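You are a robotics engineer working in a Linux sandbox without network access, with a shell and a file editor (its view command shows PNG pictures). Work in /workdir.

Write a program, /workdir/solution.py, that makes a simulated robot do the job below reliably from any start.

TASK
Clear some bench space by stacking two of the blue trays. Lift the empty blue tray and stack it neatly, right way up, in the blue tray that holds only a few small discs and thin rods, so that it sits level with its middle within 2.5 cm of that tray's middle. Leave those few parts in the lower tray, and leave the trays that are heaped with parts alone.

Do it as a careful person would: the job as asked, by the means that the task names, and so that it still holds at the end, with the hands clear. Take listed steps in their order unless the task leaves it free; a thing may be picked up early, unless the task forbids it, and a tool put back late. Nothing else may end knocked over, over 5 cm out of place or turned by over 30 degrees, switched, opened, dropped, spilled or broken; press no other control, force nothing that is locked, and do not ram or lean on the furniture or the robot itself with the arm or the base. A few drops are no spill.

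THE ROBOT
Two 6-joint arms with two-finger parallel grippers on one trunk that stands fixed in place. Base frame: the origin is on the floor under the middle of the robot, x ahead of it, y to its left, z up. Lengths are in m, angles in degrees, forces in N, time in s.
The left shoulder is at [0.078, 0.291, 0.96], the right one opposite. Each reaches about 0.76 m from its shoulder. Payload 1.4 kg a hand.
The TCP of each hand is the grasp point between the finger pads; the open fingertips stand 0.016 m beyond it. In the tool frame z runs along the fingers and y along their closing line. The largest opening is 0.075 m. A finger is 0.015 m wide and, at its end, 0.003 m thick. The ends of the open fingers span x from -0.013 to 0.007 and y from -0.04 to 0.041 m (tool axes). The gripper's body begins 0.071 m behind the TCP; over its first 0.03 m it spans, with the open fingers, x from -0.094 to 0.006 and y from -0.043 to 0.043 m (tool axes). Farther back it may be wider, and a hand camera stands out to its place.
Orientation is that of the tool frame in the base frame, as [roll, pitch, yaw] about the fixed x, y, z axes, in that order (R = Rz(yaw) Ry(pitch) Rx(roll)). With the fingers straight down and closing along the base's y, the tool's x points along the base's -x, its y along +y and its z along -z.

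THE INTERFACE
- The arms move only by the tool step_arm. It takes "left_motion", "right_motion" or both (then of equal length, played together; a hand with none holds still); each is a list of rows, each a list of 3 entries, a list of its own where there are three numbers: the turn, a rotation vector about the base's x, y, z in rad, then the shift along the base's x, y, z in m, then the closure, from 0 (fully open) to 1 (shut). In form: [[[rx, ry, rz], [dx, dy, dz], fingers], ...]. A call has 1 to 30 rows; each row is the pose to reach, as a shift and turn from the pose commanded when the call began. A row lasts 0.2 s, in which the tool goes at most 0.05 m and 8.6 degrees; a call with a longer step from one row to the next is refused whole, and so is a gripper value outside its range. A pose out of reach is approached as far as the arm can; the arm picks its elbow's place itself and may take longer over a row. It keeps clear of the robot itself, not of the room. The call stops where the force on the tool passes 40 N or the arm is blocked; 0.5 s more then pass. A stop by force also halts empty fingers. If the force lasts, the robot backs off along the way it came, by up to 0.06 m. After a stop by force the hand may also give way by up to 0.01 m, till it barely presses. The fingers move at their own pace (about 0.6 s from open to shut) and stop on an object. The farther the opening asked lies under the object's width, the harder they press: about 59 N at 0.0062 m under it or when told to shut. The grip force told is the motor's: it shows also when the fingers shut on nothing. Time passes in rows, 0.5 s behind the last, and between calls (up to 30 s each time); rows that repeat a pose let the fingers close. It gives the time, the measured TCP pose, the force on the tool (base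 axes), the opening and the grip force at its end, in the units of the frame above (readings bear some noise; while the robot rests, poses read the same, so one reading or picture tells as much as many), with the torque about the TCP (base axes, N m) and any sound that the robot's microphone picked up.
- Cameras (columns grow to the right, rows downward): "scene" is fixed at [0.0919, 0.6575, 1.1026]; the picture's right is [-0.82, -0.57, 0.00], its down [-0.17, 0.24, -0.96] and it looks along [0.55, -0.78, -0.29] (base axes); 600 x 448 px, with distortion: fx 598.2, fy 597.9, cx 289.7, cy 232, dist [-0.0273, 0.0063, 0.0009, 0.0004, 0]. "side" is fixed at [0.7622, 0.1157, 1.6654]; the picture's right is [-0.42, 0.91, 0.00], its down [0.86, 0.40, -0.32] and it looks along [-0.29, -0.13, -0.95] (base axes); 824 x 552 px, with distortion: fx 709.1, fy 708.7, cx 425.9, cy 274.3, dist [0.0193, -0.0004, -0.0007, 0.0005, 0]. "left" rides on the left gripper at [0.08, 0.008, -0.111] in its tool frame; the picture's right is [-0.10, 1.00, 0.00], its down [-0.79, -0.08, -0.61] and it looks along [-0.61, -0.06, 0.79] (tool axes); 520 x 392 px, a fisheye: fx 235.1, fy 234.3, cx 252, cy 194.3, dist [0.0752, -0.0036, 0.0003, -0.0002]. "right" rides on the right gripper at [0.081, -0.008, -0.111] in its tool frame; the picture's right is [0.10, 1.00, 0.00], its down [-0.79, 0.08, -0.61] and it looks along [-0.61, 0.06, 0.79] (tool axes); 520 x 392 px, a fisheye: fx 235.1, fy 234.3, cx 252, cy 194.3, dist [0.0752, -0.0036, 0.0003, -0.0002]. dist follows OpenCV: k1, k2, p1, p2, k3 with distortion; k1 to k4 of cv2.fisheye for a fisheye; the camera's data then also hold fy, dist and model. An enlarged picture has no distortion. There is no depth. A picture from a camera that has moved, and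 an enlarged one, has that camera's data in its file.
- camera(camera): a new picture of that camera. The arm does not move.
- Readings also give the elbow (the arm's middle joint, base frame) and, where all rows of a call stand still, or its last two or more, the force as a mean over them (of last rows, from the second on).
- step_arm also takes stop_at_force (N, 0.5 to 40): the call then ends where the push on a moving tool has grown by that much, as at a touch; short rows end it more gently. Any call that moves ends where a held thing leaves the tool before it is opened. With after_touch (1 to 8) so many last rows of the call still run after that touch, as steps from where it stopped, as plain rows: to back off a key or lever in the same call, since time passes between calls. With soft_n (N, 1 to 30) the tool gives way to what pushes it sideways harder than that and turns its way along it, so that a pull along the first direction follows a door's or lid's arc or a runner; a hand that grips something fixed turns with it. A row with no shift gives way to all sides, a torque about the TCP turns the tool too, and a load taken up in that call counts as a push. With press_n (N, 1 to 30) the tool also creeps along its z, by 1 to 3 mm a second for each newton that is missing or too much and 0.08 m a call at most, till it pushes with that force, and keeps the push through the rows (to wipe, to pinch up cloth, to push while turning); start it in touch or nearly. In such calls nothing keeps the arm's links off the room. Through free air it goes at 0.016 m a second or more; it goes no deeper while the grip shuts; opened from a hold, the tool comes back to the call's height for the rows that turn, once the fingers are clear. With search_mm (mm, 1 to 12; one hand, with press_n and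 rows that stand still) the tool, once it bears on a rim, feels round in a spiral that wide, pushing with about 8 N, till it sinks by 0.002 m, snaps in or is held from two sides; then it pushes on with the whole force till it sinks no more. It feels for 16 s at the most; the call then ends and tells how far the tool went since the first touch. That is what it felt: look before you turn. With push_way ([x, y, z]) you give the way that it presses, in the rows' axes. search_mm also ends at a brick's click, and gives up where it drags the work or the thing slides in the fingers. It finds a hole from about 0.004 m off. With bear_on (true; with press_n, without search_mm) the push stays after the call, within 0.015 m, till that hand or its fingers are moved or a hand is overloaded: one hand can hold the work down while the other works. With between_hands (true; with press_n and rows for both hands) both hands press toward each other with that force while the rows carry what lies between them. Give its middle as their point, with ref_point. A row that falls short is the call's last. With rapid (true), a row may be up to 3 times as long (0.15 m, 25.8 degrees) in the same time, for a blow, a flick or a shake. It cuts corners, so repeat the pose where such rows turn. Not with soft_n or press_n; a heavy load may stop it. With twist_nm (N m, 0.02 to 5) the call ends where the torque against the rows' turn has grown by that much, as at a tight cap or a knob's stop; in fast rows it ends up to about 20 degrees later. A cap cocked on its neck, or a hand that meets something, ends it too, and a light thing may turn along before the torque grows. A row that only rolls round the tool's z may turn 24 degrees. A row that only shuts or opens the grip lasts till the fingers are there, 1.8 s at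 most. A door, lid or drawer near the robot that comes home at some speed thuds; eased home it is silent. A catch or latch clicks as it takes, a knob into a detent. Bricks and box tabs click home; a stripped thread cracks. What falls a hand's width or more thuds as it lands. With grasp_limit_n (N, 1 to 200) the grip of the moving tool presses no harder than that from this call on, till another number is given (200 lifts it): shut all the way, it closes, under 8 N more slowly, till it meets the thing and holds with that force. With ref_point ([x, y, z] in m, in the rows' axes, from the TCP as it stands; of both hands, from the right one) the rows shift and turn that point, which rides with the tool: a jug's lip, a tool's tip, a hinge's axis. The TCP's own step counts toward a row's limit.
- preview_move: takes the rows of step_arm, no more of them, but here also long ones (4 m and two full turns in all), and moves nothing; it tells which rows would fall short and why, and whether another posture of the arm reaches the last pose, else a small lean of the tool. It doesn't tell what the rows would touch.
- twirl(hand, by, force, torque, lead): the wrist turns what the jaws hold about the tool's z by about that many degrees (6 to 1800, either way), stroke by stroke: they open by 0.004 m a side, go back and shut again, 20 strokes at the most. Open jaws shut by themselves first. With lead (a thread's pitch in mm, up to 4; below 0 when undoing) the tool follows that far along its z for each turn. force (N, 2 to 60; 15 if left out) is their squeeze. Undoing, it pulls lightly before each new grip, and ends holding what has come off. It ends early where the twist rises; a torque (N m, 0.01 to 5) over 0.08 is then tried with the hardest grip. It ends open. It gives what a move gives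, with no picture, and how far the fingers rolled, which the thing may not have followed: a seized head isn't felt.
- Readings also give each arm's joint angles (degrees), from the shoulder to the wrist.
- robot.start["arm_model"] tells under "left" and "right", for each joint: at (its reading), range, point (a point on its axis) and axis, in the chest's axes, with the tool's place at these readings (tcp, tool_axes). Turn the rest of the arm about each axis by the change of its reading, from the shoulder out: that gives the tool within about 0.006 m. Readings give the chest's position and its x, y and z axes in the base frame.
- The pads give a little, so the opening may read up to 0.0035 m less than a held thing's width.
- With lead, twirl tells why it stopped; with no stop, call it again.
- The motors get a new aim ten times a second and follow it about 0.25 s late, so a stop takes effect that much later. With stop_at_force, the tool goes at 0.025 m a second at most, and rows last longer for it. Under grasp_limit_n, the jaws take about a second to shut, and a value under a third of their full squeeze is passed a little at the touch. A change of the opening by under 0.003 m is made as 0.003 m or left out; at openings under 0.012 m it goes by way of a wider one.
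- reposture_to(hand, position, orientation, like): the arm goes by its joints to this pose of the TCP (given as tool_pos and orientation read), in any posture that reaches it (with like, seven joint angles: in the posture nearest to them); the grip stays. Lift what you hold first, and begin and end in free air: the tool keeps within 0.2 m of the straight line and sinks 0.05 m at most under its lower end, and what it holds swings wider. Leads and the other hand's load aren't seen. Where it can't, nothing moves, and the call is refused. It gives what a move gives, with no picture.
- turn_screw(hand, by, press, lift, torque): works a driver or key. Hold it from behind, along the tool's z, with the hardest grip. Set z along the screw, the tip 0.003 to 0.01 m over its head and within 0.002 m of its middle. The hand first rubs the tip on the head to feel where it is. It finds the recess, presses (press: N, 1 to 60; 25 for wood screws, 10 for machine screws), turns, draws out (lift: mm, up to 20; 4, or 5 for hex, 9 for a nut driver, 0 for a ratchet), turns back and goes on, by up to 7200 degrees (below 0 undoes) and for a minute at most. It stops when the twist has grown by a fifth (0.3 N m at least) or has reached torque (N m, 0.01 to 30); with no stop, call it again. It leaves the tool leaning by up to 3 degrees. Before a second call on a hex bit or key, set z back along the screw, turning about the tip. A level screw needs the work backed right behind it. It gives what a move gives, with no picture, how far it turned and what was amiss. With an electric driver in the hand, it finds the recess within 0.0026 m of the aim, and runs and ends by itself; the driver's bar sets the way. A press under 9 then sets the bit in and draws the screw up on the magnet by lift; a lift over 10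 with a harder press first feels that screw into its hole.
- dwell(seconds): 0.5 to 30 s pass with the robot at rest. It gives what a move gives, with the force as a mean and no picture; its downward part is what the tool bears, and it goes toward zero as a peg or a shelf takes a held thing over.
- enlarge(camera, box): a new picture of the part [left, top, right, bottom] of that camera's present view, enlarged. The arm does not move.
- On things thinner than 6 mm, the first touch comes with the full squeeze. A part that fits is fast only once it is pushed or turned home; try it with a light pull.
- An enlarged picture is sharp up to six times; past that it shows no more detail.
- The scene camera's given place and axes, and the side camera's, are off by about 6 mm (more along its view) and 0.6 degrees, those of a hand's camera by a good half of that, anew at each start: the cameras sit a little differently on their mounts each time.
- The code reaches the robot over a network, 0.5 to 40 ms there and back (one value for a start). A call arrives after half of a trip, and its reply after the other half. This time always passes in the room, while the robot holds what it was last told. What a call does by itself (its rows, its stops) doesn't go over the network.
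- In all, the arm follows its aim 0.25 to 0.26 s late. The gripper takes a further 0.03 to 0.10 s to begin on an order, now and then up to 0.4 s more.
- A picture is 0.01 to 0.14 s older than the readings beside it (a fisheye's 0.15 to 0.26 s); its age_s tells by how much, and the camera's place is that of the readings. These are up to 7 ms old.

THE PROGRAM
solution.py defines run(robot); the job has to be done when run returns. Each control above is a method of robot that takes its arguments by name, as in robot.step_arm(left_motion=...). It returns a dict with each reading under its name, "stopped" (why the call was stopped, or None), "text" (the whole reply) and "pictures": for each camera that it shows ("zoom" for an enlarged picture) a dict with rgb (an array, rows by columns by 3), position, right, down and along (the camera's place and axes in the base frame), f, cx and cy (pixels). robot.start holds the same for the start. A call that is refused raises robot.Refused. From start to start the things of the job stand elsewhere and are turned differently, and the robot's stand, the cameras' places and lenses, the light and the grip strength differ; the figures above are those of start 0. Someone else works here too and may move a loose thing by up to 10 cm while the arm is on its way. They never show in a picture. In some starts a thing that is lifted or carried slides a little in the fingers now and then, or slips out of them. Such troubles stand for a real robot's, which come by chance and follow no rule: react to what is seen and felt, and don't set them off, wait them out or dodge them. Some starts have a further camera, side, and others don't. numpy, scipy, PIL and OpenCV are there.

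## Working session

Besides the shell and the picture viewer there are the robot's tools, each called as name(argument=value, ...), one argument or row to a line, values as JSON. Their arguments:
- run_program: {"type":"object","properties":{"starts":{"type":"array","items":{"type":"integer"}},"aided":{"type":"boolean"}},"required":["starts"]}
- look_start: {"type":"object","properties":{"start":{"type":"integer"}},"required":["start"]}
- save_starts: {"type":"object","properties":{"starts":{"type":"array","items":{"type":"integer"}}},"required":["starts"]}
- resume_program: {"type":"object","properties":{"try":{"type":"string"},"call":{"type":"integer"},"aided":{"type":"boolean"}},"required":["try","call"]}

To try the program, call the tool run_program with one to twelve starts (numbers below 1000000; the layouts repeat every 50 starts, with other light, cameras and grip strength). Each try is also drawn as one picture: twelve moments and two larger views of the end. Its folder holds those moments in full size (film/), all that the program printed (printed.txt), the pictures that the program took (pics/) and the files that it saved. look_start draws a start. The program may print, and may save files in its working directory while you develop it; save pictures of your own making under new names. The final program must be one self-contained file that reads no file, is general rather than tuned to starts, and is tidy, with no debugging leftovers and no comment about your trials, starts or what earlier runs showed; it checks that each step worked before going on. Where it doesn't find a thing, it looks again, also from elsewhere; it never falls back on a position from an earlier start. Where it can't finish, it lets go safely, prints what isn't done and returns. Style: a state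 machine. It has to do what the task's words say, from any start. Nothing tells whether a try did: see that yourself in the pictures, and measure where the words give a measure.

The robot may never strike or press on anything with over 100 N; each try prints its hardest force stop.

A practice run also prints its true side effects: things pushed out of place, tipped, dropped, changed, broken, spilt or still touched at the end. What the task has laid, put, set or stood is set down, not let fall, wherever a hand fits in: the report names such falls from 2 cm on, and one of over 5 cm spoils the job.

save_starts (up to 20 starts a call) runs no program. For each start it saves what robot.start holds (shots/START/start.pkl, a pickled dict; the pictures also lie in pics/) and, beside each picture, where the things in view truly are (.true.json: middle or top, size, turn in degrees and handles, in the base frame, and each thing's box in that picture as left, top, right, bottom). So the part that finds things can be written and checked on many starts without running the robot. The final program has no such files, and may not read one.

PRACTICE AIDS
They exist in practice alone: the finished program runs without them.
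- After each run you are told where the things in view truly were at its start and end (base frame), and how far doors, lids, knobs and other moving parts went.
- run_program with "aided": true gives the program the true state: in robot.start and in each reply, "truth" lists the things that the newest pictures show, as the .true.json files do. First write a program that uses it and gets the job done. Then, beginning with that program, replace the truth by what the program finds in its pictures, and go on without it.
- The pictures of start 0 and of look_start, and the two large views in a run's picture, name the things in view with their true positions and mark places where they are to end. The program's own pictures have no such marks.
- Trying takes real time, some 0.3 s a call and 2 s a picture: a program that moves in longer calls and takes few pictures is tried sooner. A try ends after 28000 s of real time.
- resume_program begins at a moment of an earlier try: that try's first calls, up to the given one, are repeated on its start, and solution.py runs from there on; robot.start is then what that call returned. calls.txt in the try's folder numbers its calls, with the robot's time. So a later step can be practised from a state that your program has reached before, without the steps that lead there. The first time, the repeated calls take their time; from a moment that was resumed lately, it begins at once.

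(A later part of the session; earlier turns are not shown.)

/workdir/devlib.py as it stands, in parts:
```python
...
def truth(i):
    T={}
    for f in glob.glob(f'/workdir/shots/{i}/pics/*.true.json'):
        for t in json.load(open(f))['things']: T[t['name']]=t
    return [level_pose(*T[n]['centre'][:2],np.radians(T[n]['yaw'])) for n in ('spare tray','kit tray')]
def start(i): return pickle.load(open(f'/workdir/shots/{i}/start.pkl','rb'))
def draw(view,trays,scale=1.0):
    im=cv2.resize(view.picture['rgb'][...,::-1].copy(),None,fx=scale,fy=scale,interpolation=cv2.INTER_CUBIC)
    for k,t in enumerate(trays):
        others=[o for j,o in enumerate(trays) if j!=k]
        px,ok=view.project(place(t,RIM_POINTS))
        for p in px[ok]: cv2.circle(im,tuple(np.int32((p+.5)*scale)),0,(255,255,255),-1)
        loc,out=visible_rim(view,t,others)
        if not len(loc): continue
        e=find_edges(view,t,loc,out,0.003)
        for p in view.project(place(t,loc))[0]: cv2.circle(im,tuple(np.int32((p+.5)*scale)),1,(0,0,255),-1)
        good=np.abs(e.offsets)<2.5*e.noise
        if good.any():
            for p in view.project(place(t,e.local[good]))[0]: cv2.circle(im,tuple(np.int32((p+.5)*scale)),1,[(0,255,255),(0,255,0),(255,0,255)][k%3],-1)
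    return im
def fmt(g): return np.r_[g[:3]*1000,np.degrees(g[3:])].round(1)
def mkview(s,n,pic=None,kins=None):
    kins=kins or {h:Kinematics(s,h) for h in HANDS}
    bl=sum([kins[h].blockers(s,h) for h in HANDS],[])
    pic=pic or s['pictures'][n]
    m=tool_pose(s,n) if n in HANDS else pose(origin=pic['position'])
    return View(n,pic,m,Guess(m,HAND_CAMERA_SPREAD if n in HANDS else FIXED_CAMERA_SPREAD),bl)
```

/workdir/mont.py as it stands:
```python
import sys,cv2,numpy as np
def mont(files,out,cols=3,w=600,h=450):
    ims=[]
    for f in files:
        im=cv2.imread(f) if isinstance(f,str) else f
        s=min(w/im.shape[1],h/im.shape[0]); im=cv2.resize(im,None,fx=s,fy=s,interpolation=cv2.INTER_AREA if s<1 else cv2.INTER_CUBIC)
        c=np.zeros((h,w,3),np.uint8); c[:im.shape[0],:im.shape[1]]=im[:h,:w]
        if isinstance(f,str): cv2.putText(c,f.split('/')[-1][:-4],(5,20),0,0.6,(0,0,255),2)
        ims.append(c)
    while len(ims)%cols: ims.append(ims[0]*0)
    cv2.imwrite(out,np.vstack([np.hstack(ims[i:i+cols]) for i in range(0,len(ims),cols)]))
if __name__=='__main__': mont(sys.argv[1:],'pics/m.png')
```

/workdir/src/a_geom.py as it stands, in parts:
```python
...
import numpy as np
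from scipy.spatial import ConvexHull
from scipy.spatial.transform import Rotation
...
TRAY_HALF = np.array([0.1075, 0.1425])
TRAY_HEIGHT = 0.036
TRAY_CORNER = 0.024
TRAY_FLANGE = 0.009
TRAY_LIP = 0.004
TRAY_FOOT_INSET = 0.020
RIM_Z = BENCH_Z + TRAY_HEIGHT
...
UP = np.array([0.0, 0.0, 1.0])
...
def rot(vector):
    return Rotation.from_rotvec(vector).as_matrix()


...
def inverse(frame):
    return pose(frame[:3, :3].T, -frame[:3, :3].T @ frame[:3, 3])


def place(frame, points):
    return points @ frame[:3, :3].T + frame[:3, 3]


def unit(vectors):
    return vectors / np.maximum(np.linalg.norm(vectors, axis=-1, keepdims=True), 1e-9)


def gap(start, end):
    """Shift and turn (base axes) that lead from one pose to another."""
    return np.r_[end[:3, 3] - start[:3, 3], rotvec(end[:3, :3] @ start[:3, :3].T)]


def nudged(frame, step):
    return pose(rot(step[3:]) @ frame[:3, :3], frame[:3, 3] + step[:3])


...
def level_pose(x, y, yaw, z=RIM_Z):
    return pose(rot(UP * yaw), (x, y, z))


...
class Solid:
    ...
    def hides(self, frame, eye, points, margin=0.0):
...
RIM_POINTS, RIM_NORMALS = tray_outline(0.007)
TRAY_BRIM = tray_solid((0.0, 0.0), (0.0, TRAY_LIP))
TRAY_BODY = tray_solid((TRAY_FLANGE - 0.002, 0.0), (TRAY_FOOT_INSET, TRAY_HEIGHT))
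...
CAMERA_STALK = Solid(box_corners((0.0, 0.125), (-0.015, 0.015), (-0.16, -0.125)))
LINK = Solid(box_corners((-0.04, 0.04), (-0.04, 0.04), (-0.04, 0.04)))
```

View /workdir/pics/m.png

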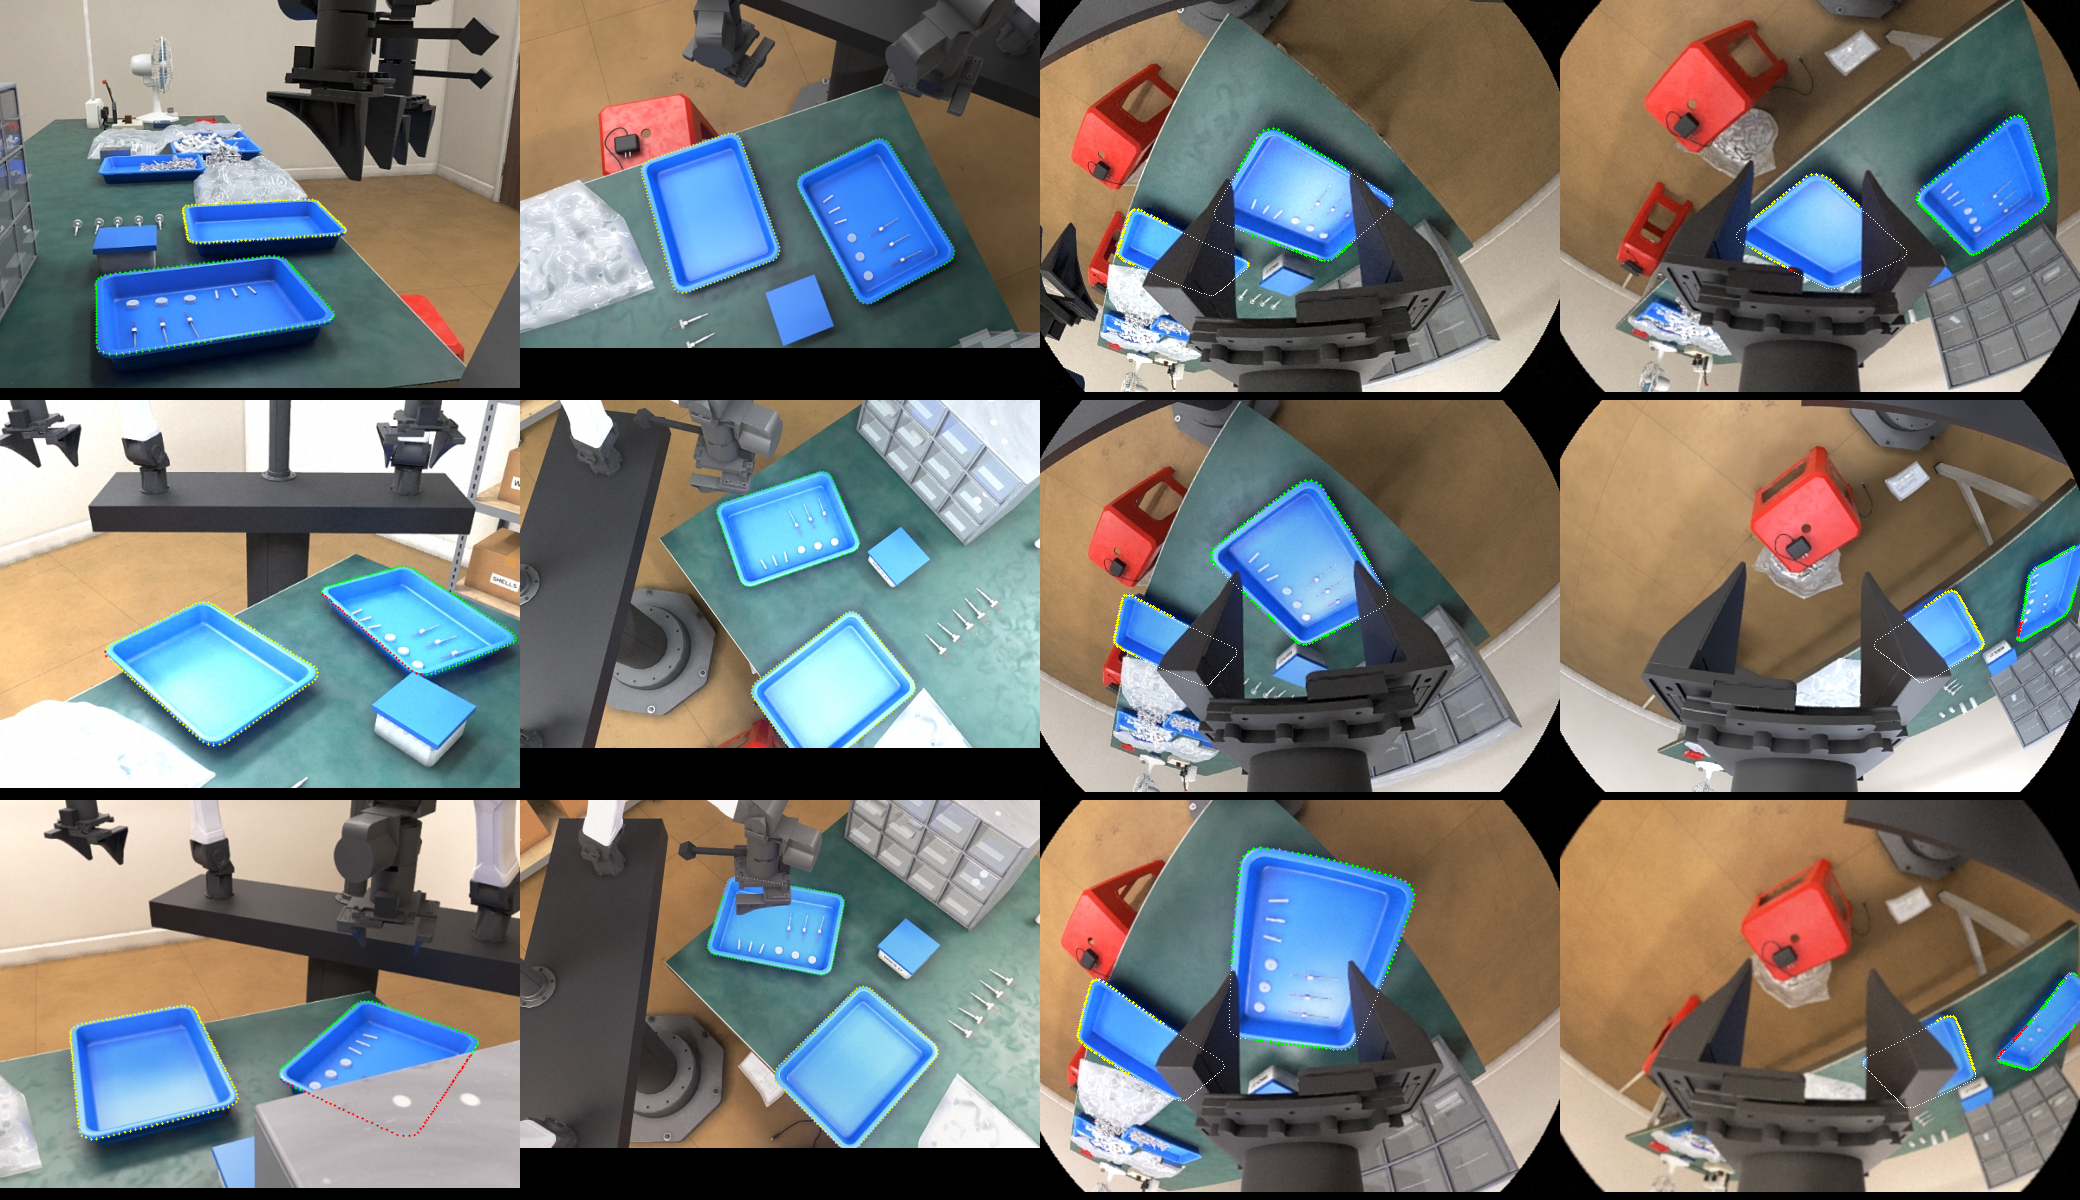

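```bash
cd /workdir; cat > src/b_vision.py <<'E'


# ------------------------------------------------------------------------------------ vision

def weight(shift, turn_degrees):
    """The inverse covariance of a pose, from the standard deviations of its shift and turn."""
    return np.diag(np.r_[np.ones(3) * shift, np.radians(np.ones(3) * turn_degrees)] ** -2.0)


FIXED_CAMERA = weight(0.005, 0.5)
HAND_CAMERA = weight(0.006, 3.5)
CALIBRATED = weight(0.0005, 0.05)
ON_BENCH = weight((0.1, 0.1, 0.001), (0.1, 0.1, 30))
STILL_THERE = weight((0.01, 0.01, 0.001), (0.1, 0.1, 4))
LOOSE = weight(0.04, 12)

NARROW = (0.008, 0.006, 0.004, 0.003)
WIDE = (0.03, 0.025, 0.018, 0.012) + NARROW


class Guess:
    """A pose that a fit may change: what is expected of it, how firmly, and its present value."""

    def __init__(self, expected, firmness, start=None):
        self.expected = expected
        self.firmness = firmness
        self.pose = expected if start is None else start
        self.certainty = firmness

    def learnt(self):
        """A new guess that expects what the last fit found."""
        return Guess(self.pose, np.linalg.inv(np.linalg.inv(self.certainty) + np.linalg.inv(CALIBRATED)))


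def tray_blue(rgb):
    """About 1 on the lit faces of a blue tray, even overexposed ones, and about 0 elsewhere."""
    red, green, blue = cv2.split(rgb)
    plain = 4.0 * blue - 1.4 * red - 2.8 * green
    clipped = np.clip((blue - 215) / 25, 0, 1) * (7.0 * (blue - red) - 70)
    measure = np.clip(np.maximum(plain, clipped), 0, blue)
    strong = measure[(measure > 70) & (blue > 1.6 * red)]
    return measure / np.float32(np.percentile(strong, 70) if strong.size > 200 else 220)


def sample(image, pixels):
    pixels = pixels.astype(np.float32)
    return cv2.remap(image, pixels[..., 0], pixels[..., 1], cv2.INTER_LINEAR, borderMode=cv2.BORDER_REPLICATE)


class View:
    """One picture. Its camera rides on a mount (a hand or a stand) whose true pose is a Guess."""

    def __init__(self, name, picture, mount_reading, mount, blockers):
        self.name = name
        self.picture = picture
        self.mount_reading = mount_reading
        self.mount = mount
        self.blockers = blockers
        axes = np.column_stack([picture["right"], picture["down"], picture["along"]])
        self.on_mount = inverse(mount_reading) @ pose(Rotation.from_matrix(axes).as_matrix(), picture["position"])
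        self.rgb = cv2.GaussianBlur(picture["rgb"].astype(np.float32), (0, 0), 0.7)
        self.blue = tray_blue(self.rgb)
        light = self.rgb[..., 1] + self.rgb[..., 2]
        on_trays = light[self.blue > 0.8]
        self.light = light / np.float32(np.percentile(on_trays, 70) if on_trays.size else 400)

    @property
    def pose(self):
        return self.mount.pose @ self.on_mount

    def project(self, points):
        """Pixels of points in the base frame, and which of them lie in the picture."""
        lens = self.picture
        local = place(inverse(self.pose), points)
        radial = np.maximum(np.hypot(local[:, 0], local[:, 1]), 1e-9)
        angle = np.arctan2(radial, local[:, 2])
        dist = np.r_[lens.get("dist", []), np.zeros(5)]
        if lens.get("model") == "fisheye":
            seen = angle < 1.05
            bent = angle * np.polyval(np.r_[dist[3::-1], 1.0], angle ** 2)
            flat = local[:, :2] * (bent / radial)[:, None]
        else:
            seen = angle < 0.9
            x, y = (local[:, :2] / np.where(seen, local[:, 2], 1.0)[:, None]).T
            r2 = x * x + y * y
            scale = 1 + r2 * (dist[0] + r2 * (dist[1] + r2 * dist[4]))
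            flat = np.c_[x * scale + 2 * dist[2] * x * y + dist[3] * (r2 + 2 * x * x),
                         y * scale + 2 * dist[3] * x * y + dist[2] * (r2 + 2 * y * y)]
        pixels = flat * (lens["f"], lens.get("fy", lens["f"])) + (lens["cx"], lens["cy"])
        height, width = self.blue.shape
        return pixels, seen & (pixels > 3).all(axis=1) & (pixels < (width - 4, height - 4)).all(axis=1)

    def hidden(self, points):
        """Which points an arm hides. The camera's own hand is taken to be where the camera is."""
        hidden = np.zeros(len(points), bool)
        eye, own_error = self.pose[:3, 3], self.mount.pose @ inverse(self.mount_reading)
        for hand, solid, frame in self.blockers:
            if hand != self.name:
                hidden |= solid.hides(frame, eye, points, 0.008)
            elif solid not in (CAMERA_STALK, LINK):
                hidden |= solid.hides(own_error @ frame, eye, points, 0.002)
        return hidden


class RimEdges:
    """Where a view shows the edge of a tray's rim, within some reach (m) of the tray's pose.

    Against the room the edge is the end of the bright blue. On a side that faces the camera it is
    the step from the lit flange to the shaded wall under it.
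    """

    def __init__(self, view, tray, others, reach):
        self.view = view
        local, outward, walled = self._visible(tray, others)
        self.expected = len(local)
        self.local, self.misses, self.noise = local, np.zeros(0), np.ones(0)
        if self.expected:
            self._search(tray, outward, walled, reach)

    def _visible(self, tray, others):
        eye = self.view.pose[:3, 3]
        sight = unit(place(inverse(tray), eye) - RIM_POINTS)
        facing = (sight * RIM_NORMALS).sum(axis=1)
        walled = TRAY_HEIGHT * facing - TRAY_FOOT_INSET * sight[:, 2] > 0.008
        local = RIM_POINTS - np.outer(np.where(facing > 0, 0.55, 0.15) * TRAY_LIP, UP)
        points = place(tray, local)
        keep = self.view.project(points)[1] & ~self.view.hidden(points) & (sight[:, 2] > 0.05)
        for other in others:
            above = place(inverse(other), points)[:, 2] > -0.002
            keep &= (above & walled) | ~TRAY_BRIM.hides(other, eye, eye + 3 * (points - eye), 0.003)
            keep &= above | ~TRAY_BODY.hides(other, eye, points, 0.003)
        return local[keep], RIM_NORMALS[keep], walled[keep]

    def _search(self, tray, outward, walled, reach):
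        view, local = self.view, self.local
        points = place(tray, local)
        pixels = view.project(points)[0]
        along = unit(view.project(place(tray, local + 0.001 * np.cross(UP, outward)))[0] - pixels)
        across = np.c_[-along[:, 1], along[:, 0]]
        scale = view.picture["f"] / np.linalg.norm(points - view.pose[:3, 3], axis=1)
        pitch = np.maximum(0.5, np.where(walled, 0.0007, 0.0004) * scale)
        window = np.maximum(reach * scale / pitch, 5)[:, None]
        ticks = np.arange(-int(window.max()) - 8, int(window.max()) + 9)
        line = pixels[:, None] + (pitch[:, None] * ticks)[..., None] * across[:, None]
        blue, light = (cv2.GaussianBlur(sum(sample(image, line + k * along[:, None]) for k in (-2, 0, 2)) / 3,
                                        (13, 1), 1.6) for image in (view.blue, view.light))
        profile = np.where(walled[:, None], light, blue)
        drop = np.roll(profile, 3, axis=1) - np.roll(profile, -3, axis=1)
        usable = ((drop >= np.roll(drop, 1, axis=1)) & (drop > np.roll(drop, -1, axis=1)) & (drop > 0.14)
                  & (np.abs(ticks) <= window) & (np.roll(blue, 5, axis=1) > 0.55))
        merit = np.where(usable, drop * (1 - 0.6 * (ticks / window) ** 2), 0)
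        rows = np.flatnonzero(merit.max(axis=1) > 0)
        best = merit[rows].argmax(axis=1)
        before, at, after = (drop[rows, best + k] for k in (-1, 0, 1))
        offsets = pitch[rows] * (ticks[best] + 0.5 * (before - after) / np.minimum(before - 2 * at + after, -1e-6))
        self.local, self.across = local[rows], across[rows]
        self.pixels = pixels[rows] + offsets[:, None] * self.across
        self.noise = np.hypot(0.5, np.where(walled, 0.0009, 0.0006) * scale)[rows]
        self.misses = offsets / self.noise

    def misses_at(self, points):
        """How far the edges lie outside these points of the rim, in units of their noise."""
        return ((self.pixels - self.view.project(points)[0]) * self.across).sum(axis=1) / self.noise


def fit(views, trays, reaches):
    """Move the trays and the cameras' mounts (Guesses) till the rims lie on the pictures' edges."""
    guesses = list(trays) + [view.mount for view in views]
    for reach in reaches:
        matches = [(t, len(trays) + v, RimEdges(view, tray.pose, [o.pose for o in trays if o is not tray], reach))
                   for v, view in enumerate(views) for t, tray in enumerate(trays)]
        for _ in range(3):
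            normal = block_diag(*(guess.firmness for guess in guesses))
            pull = normal @ np.concatenate([gap(guess.pose, guess.expected) for guess in guesses])
            for t, v, edges in matches:
                if not len(edges.local):
                    continue
                points = place(guesses[t].pose, edges.local)
                misses = edges.misses_at(points)
                slope = np.column_stack([misses - edges.misses_at(points + 1e-4 * axis) for axis in np.eye(3)]) / 1e-4
                jacobian = np.zeros((len(points), len(pull)))
                for index, sign in ((t, 1), (v, -1)):
                    lever = points - guesses[index].pose[:3, 3]
                    jacobian[:, 6 * index:6 * index + 6] = sign * np.c_[slope, np.cross(lever, slope)]
                trust = 0.15 / (1 + (misses / max(2.5, 600 * reach)) ** 2) ** 2
                normal += jacobian.T @ (trust[:, None] * jacobian)
                pull += jacobian.T @ (trust * misses)
            for k, step in enumerate(np.linalg.solve(normal, pull).reshape(-1, 6)):
                guesses[k].pose = nudged(guesses[k].pose, step)
                guesses[k].certainty = normal[6 * k:6 * k + 6, 6 * k:6 * k + 6]


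def support(views, trays):
    """For each view and tray (a pose): how many rim points lie on an edge, and how many should."""
    counts = np.zeros((len(views), len(trays), 2))
    for (v, view), (t, tray) in itertools.product(enumerate(views), enumerate(trays)):
        edges = RimEdges(view, tray, [other for k, other in enumerate(trays) if k != t], NARROW[-1])
        counts[v, t] = (np.abs(edges.misses) < 2.5).sum(), edges.expected
    return counts


def share(counts):
    """The part of the expected rim points that were found; few expected points count for little."""
    found, expected = counts.reshape(-1, 2).sum(axis=0)
    return found / max(expected, 30)


def outline_distance(local):
    """Distance of points in a tray's plane from the rim's outer edge, below 0 inside it."""
    past = np.abs(local[..., :2]) - (TRAY_HALF - TRAY_CORNER)
    return np.linalg.norm(np.maximum(past, 0), axis=-1) + np.minimum(past.max(axis=-1), 0) - TRAY_CORNER


def plane_grid(xs, ys, z):
    grid = np.dstack(np.meshgrid(xs, ys, indexing="ij"))
    return np.dstack([grid, np.full(grid.shape[:2], z)])


def rim_template(yaw, cell):
    """A mask that counts for blue just inside a rim's outline and against blue just outside it."""
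    ticks = cell * np.arange(-int(0.2 / cell), int(0.2 / cell) + 1)
    distance = outline_distance(plane_grid(ticks, ticks, 0.0) @ rot(UP * yaw))
    inside, outside = (distance < 0) & (distance > -0.022), (distance > 0) & (distance < 0.018)
    return (inside / inside.sum() - outside / outside.sum()).astype(np.float32) / 2


def tray_candidates(view, height=RIM_Z, cell=0.006):
    """Rough poses of whatever looks like a level tray within the arms' range."""
    grid = plane_grid(np.arange(0.0, 1.1, cell), np.arange(-0.7, 0.7, cell), height)
    points = grid.reshape(-1, 3)
    pixels, seen = view.project(points)
    blue = sample(view.blue, pixels.reshape(*grid.shape[:2], 2)).ravel()
    doubtful = seen & (blue < 0.6)
    seen[doubtful] = ~view.hidden(points[doubtful])
    evidence = (seen * np.clip(4 * (blue - 0.55), -1, 1)).reshape(grid.shape[:2]).astype(np.float32)
    yaws = np.radians(np.arange(0, 180, 6))
    scores = np.stack([cv2.filter2D(evidence, -1, rim_template(yaw, cell), borderType=cv2.BORDER_CONSTANT)
                       for yaw in yaws])
    scores[:, np.linalg.norm(grid[..., :2], axis=2) > 0.95] = 0
    found = []
    while len(found) < 4 and scores.max() > 0.22:
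        k, i, j = np.unravel_index(scores.argmax(), scores.shape)
        found.append(level_pose(*grid[i, j, :2], yaws[k], height))
        scores[:, np.linalg.norm(grid - grid[i, j], axis=2) < 0.15] = 0
    return found


def floor_cover(views, tray):
    """The part of a tray's floor that lies under parts, or None if too little of it shows."""
    cell = 0.002
    half = TRAY_HALF - TRAY_FOOT_INSET - 0.008
    grid = plane_grid(np.arange(-half[0], half[0], cell), np.arange(-half[1], half[1], cell), 0.005 - TRAY_HEIGHT)
    points = place(tray, grid.reshape(-1, 3))
    covered = shown = 0
    for view in views:
        if share(support([view], [tray])) < 0.85:
            continue
        eye = place(inverse(tray), view.pose[:3, 3])
        at_rim = grid + (eye - grid) * grid[..., 2:] / (grid[..., 2:] - eye[2])
        pixels, seen = view.project(points)
        seen = (seen & ~view.hidden(points)).reshape(grid.shape[:2]) & (outline_distance(at_rim) < -TRAY_FLANGE)
        seen = cv2.erode(seen.astype(np.uint8), np.ones((9, 9))) > 0
        pixels = pixels.reshape(*grid.shape[:2], 2)
        red = sample(view.rgb, pixels)[..., 0]
        speck = cv2.morphologyEx(red, cv2.MORPH_TOPHAT, np.ones((15, 15))) > 32
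        covered += (seen & (speck | (sample(view.blue, pixels) < 0.3))).sum()
        shown += seen.sum()
    return covered / shown if shown > 0.4 * len(points) else None
E
sed -i 's/^from scipy.spatial import ConvexHull/from scipy.linalg import block_diag\nfrom scipy.spatial import ConvexHull/' src/a_geom.py
python3 - <<'E'
s=open('/workdir/devlib.py').read()
a=s.index('def draw'); b=s.index('def fmt')
s=s[:a]+'''def draw(view,trays,scale=1.0):
    im=cv2.resize(view.picture['rgb'][...,::-1].copy(),None,fx=scale,fy=scale,interpolation=cv2.INTER_CUBIC)
    for k,t in enumerate(trays):
        others=[o for j,o in enumerate(trays) if j!=k]
        px,ok=view.project(place(t,RIM_POINTS))
        for p in px[ok]: cv2.circle(im,tuple(np.int32((p+.5)*scale)),0,(255,255,255),-1)
        e=RimEdges(view,t,others,0.003); loc=e._visible(t,others)[0]
        if not len(loc): continue
        for p in view.project(place(t,loc))[0]: cv2.circle(im,tuple(np.int32((p+.5)*scale)),1,(0,0,255),-1)
        good=np.abs(e.misses)<2.5
        if good.any():
            for p in view.project(place(t,e.local[good]))[0]: cv2.circle(im,tuple(np.int32((p+.5)*scale)),1,[(0,255,255),(0,255,0),(255,0,255)][k%3],-1)
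    return im
'''+s[b:]
s=s.replace('HAND_CAMERA_SPREAD','HAND_CAMERA').replace('FIXED_CAMERA_SPREAD','FIXED_CAMERA')
open('/workdir/devlib.py','w').write(s)
E
cat > t3.py <<'E'
from devlib import *
from mont import mont
for i in range(30):
    s=start(i); S,K=truth(i)
    vs=[mkview(s,n) for n in ['scene','left','right','side']]
    gs=[Guess(T,ON_BENCH) for T in (S,K)]
    for v in vs: fit([v],[Guess(T,CALIBRATED) for T in (S,K)],WIDE)
    fit(vs[:3],gs,NARROW)
    c=support(vs,[g.pose for g in gs])
    # free spare fit, per view, with known mounts
    rel=[]
    for v in vs[:1]+vs[3:]:
        a,b=Guess(S,LOOSE),Guess(K,CALIBRATED); m=v.mount.pose; fit([v],[a,b],NARROW); rel.append(fmt(gap(S,a.pose))); v.mount.pose=m
    print(i,[fmt(gap(T,g.pose))[[0,1,5]] for T,g in zip((S,K),gs)][0],(c[...,0]/np.maximum(c[...,1],1)).round(2).ravel(),*rel,[None if x is None else round(float(x),4) for x in [floor_cover(vs[:3],g.pose) for g in gs]])
E
python3 t3.py
```

```text
0 [-1.7 -0.9  0.5] [1.   1.   1.   1.   0.98 1.   0.84 0.55] [ 0.7 -0.1  1.6 -0.2 -0.7  0.4] [-1.7  0.2  2.7  1.1 -0.4 -0.4] [0.0005, 0.0689]
1 [-1.8 -0.6  0.2] [1.   1.   1.   1.   1.   1.   0.93 0.21] [-0.6  3.4  1.  -0.3  0.7  0.2] [-1.4  2.   0.9  0.8 -1.6  0.1] [0.0, 0.0598]
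2 [-1.  -2.   0.2] [1.   0.99 1.   1.   1.   1.   0.53 0.02] [-5.3 11.  -2.7 -0.   0.5  0.1] [0.3 2.  0.1 0.6 1.8 0.2] [0.0, 0.081]
3 [-5.4 -3.2  0.6] [0.86 1.   1.   1.   1.   1.   0.54 0.17] [ 1.3 -2.6  3.9  0.2 -0.4  0.2] [ 2.   2.8 -0.1 -0.4 -0.2  0.5] [0.0, 0.0766]
4 [-1.8 -5.   0.1] [1.   1.   1.   1.   0.95 1.   0.3  0.45] [-3.1  1.5  0.5  0.1 -0.  -0.1] [-1.2 -0.7 -1.  -0.3 -0.1 -0.3] [0.0171, 0.0577]
5 [-7.2  1.7  0.2] [1.   1.   1.   1.   1.   1.   0.03 0.03] [-1.1  2.4  1.1 -0.   0.1  0. ] [-0.6  2.7 -0.1  0.2  0.9  0.1] [0.0, 0.0691]
6 [-1.8 -4.7 -0.3] [0.99 0.98 1.   1.   1.   1.   0.42 0.07] [-1.7  0.   0.3  0.4 -0.3 -0.4] [ 1.1  1.2  1.4 -0.1 -0.1  0.5] [0.0, 0.0653]
7 [-1.5  6.8 -0.1] [1.   0.99 1.   1.   1.   1.   0.29 0.03] [ 0.  -0.9  0.4 -0.2 -0.5 -0. ] [-1.6 -0.   6.1 -0.7  0.6 -0.2] [0.0001, 0.0591]
8 [-0.9 -2.4  0.1] [1.   1.   1.   1.   1.   1.   0.85 0.17] [ 0.7  1.4  1.1  0.6 -0.3 -0. ] [-1.2  1.4 -0.   0.3  0.2  0.1] [0.0002, 0.0606]
9 [-3.1 -5.8 -0.2] [1.   0.99 1.   1.   1.   1.   0.39 0.08] [ 4.2 -1.4 -0.9 -0.3 -0.1  0. ] [0.3 1.3 1.  0.2 0.1 0.2] [0.0, 0.0341]
10 [-4.3  0.9 -0.3] [0.99 1.   1.   1.   1.   1.   0.38 0.58] [-5.3  1.6 -2.4  0.   0.4 -0.2] [-3.2 -1.8  2.9  0.8  0.3 -0.1] [0.0002, 0.0429]
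11 [-0.9 -2.1 -0.1] [1.   0.67 1.   1.   1.   1.   0.87 0.31] [ 1.8  1.5  1.1  0.4 -0.3  0.2] [-1.1  1.7  4.9  0.4  0.4  0. ] [0.0, 0.0838]
12 [-3.9 -4.2 -0.1] [0.97 1.   1.   1.   1.   1.   0.69 0.35] [-7.7  3.  -3.9  0.7  0.2 -0.7] [-1.7  0.7 -1.   0.8  0.1 -0.3] [0.0, 0.0815]
13 [ 1.1 -5.   0.2] [1.   0.99 1.   1.   1.   1.   0.08 0.04] [ 3.6 -2.1  3.3 -0.5  0.6  0.5] [-0.5  0.1  1.6 -0.2  0.1  0.1] [0.0, 0.0641]
14 [-0.7 -6.5  0.1] [1.   1.   1.   1.   1.   1.   0.03 0.04] [ 0.2 -1.4  3.3 -0.1 -0.   0. ] [-1.4 -0.2  2.2 -0.2 -0.1 -0. ] [0.0, 0.0689]
15 [ 0.7 -0.8  0.2] [0.96 0.9  1.   1.   1.   1.   1.   0.02] [-6.4  6.3 -2.2 -0.1  0.2 -0.3] [ 2.3  2.7  0.3 -0.3  1.7  0.4] [0.0023, 0.0644]
16 [ 2.   0.1 -0.1] [1.   1.   1.   1.   1.   1.   0.99 0.31] [ 2.8  6.6 -0.7  0.3  0.1  0. ] [-1.2  0.4  0.6  0.   0.4 -0.1] [0.0, 0.0686]
17 [ 0.8 -5.1 -0.2] [1.   1.   0.97 1.   1.   1.   0.04 0.08] [-1.5  2.5 -0.1  0.1  0.2 -0.2] [-0.2  2.5 -4.9  0.9  2.   0.2] [0.0, 0.0617]
18 [-0.4 -5.4  0. ] [1.   1.   1.   1.   1.   1.   0.04 0.23] [-1.1  4.5 -1.6  0.2  0.6  0.2] [ 0.3  0.4  2.1  1.2 -0.4 -0.1] [0.0, 0.0463]
19 [-3.2  2.5 -0.1] [1.   1.   1.   1.   0.97 0.99 0.42 0.99] [ 1.  10.8 -4.6  0.3 -0.5 -0.1] [ 1.6  1.7 -0.8 -0.4  0.8  0.2] [0.0616, 0.0396]
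20 [-5.6 -5.8 -0.5] [1.   1.   1.   0.93 1.   1.   0.51 0.19] [ 3.  -1.1  0.3 -0.5 -0.5 -0. ] [-0.   2.  -1.2  0.3  0.3 -0. ] [0.001, 0.0817]
21 [-1.5 -5.   0.4] [1.   1.   1.   1.   1.   1.   0.14 0.05] [-1.3  2.7 -0.7  0.2 -0.   0.4] [ 1.1  2.3 -0.4 -0.3 -0.6  0.5] [0.0, 0.06]
22 [ -1.9 -11.8  -0.2] [1.   1.   0.97 0.99 1.   1.   0.02 0.19] [ 0.6 -5.   4.   0.   0.2 -0.2] [-1.3 -0.1  2.4 -0.7  0.5 -0.3] [0.0, 0.0411]
23 [-2.8 -5.9  0.3] [1.   1.   1.   1.   1.   1.   0.04 0.04] [ 0.5 -3.3  3.   0.3  0.   0.1] [-0.1  3.2 -0.8  0.2  0.1  0.4] [0.0, 0.0789]
24 [ 6.4 -6.  -0.1] [1.   0.97 1.   0.99 1.   1.   0.38 0.01] [ 7.1 -3.3  5.3 -0.2  0.3  0.1] [ 3.8  0.2 -2.4 -0.4 -0.2  0.4] [0.0, 0.1004]
25 [-3.5  6.6  0.5] [1.   1.   1.   1.   1.   1.   0.21 0.44] [ 0.5  1.9  2.1 -0.2 -0.1  0. ] [-0.5 -0.2  0.1  0.1 -0.5  0. ] [0.0001, 0.0466]
26 [-6.7 -0.9 -0.6] [1.   1.   1.   1.   1.   1.   0.21 1.  ] [-0.8  0.6  2.6  0.4 -0.5 -0.5] [ 0.4  1.6 -4.7  0.2 -0.3  0.1] [0.0, 0.0643]
27 [ 1.8 -1.7  0.1] [1.   0.6  1.   1.   1.   1.   0.41 0.07] [ 4.7  3.8  0.9  0.3 -0.1  0.2] [ 1.4  2.2 -1.   0.4  1.4  0.5] [0.0, 0.0391]
28 [ 0.1 -7.7 -0.3] [1.   1.   1.   1.   1.   1.   0.02 0.01] [  2.3 -10.7   7.6  -0.1  -0.1  -0.1] [-2.4 -1.7  0.9 -0.3  0.5 -0.7] [0.0001, 0.0578]
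29 [-9.5  2.7  0.2] [0.99 1.   1.   1.   1.   0.99 0.02 0.03] [ 3.8 -1.6 -1.1 -0.2 -0.2  0.3] [ 0.9  1.6 -1.2  1.2  0.2  0.2] [0.0, 0.0784]
```

```bash
cd /workdir; cat > t4.py <<'E'
from devlib import *
from mont import mont
ims=[]
for i in (4,19):
    s=start(i); S,K=truth(i)
    vs=[mkview(s,n) for n in ['scene','left','right']]
    for v in vs:
        fit([v],[Guess(T,CALIBRATED) for T in (S,K)],WIDE)
        im=draw(v,[S,K],1.0)
        g=plane_grid(np.arange(-.1,.1,.006),np.arange(-.14,.14,.006),-.031).reshape(-1,3); P=place(S,g)
        for p in v.project(P)[0][v.hidden(P)]: cv2.circle(im,tuple(np.int32(p)),0,(0,0,255),-1)
        ims.append(im); print(i,v.name,floor_cover([v],S))
mont(ims,'pics/m.png',cols=3,w=680,h=510)
E
python3 t4.py
```

```text
4 scene 0.0
4 left None
4 right 0.0336734693877551
19 scene 0.0
19 left None
19 right 0.17258316588524225
```

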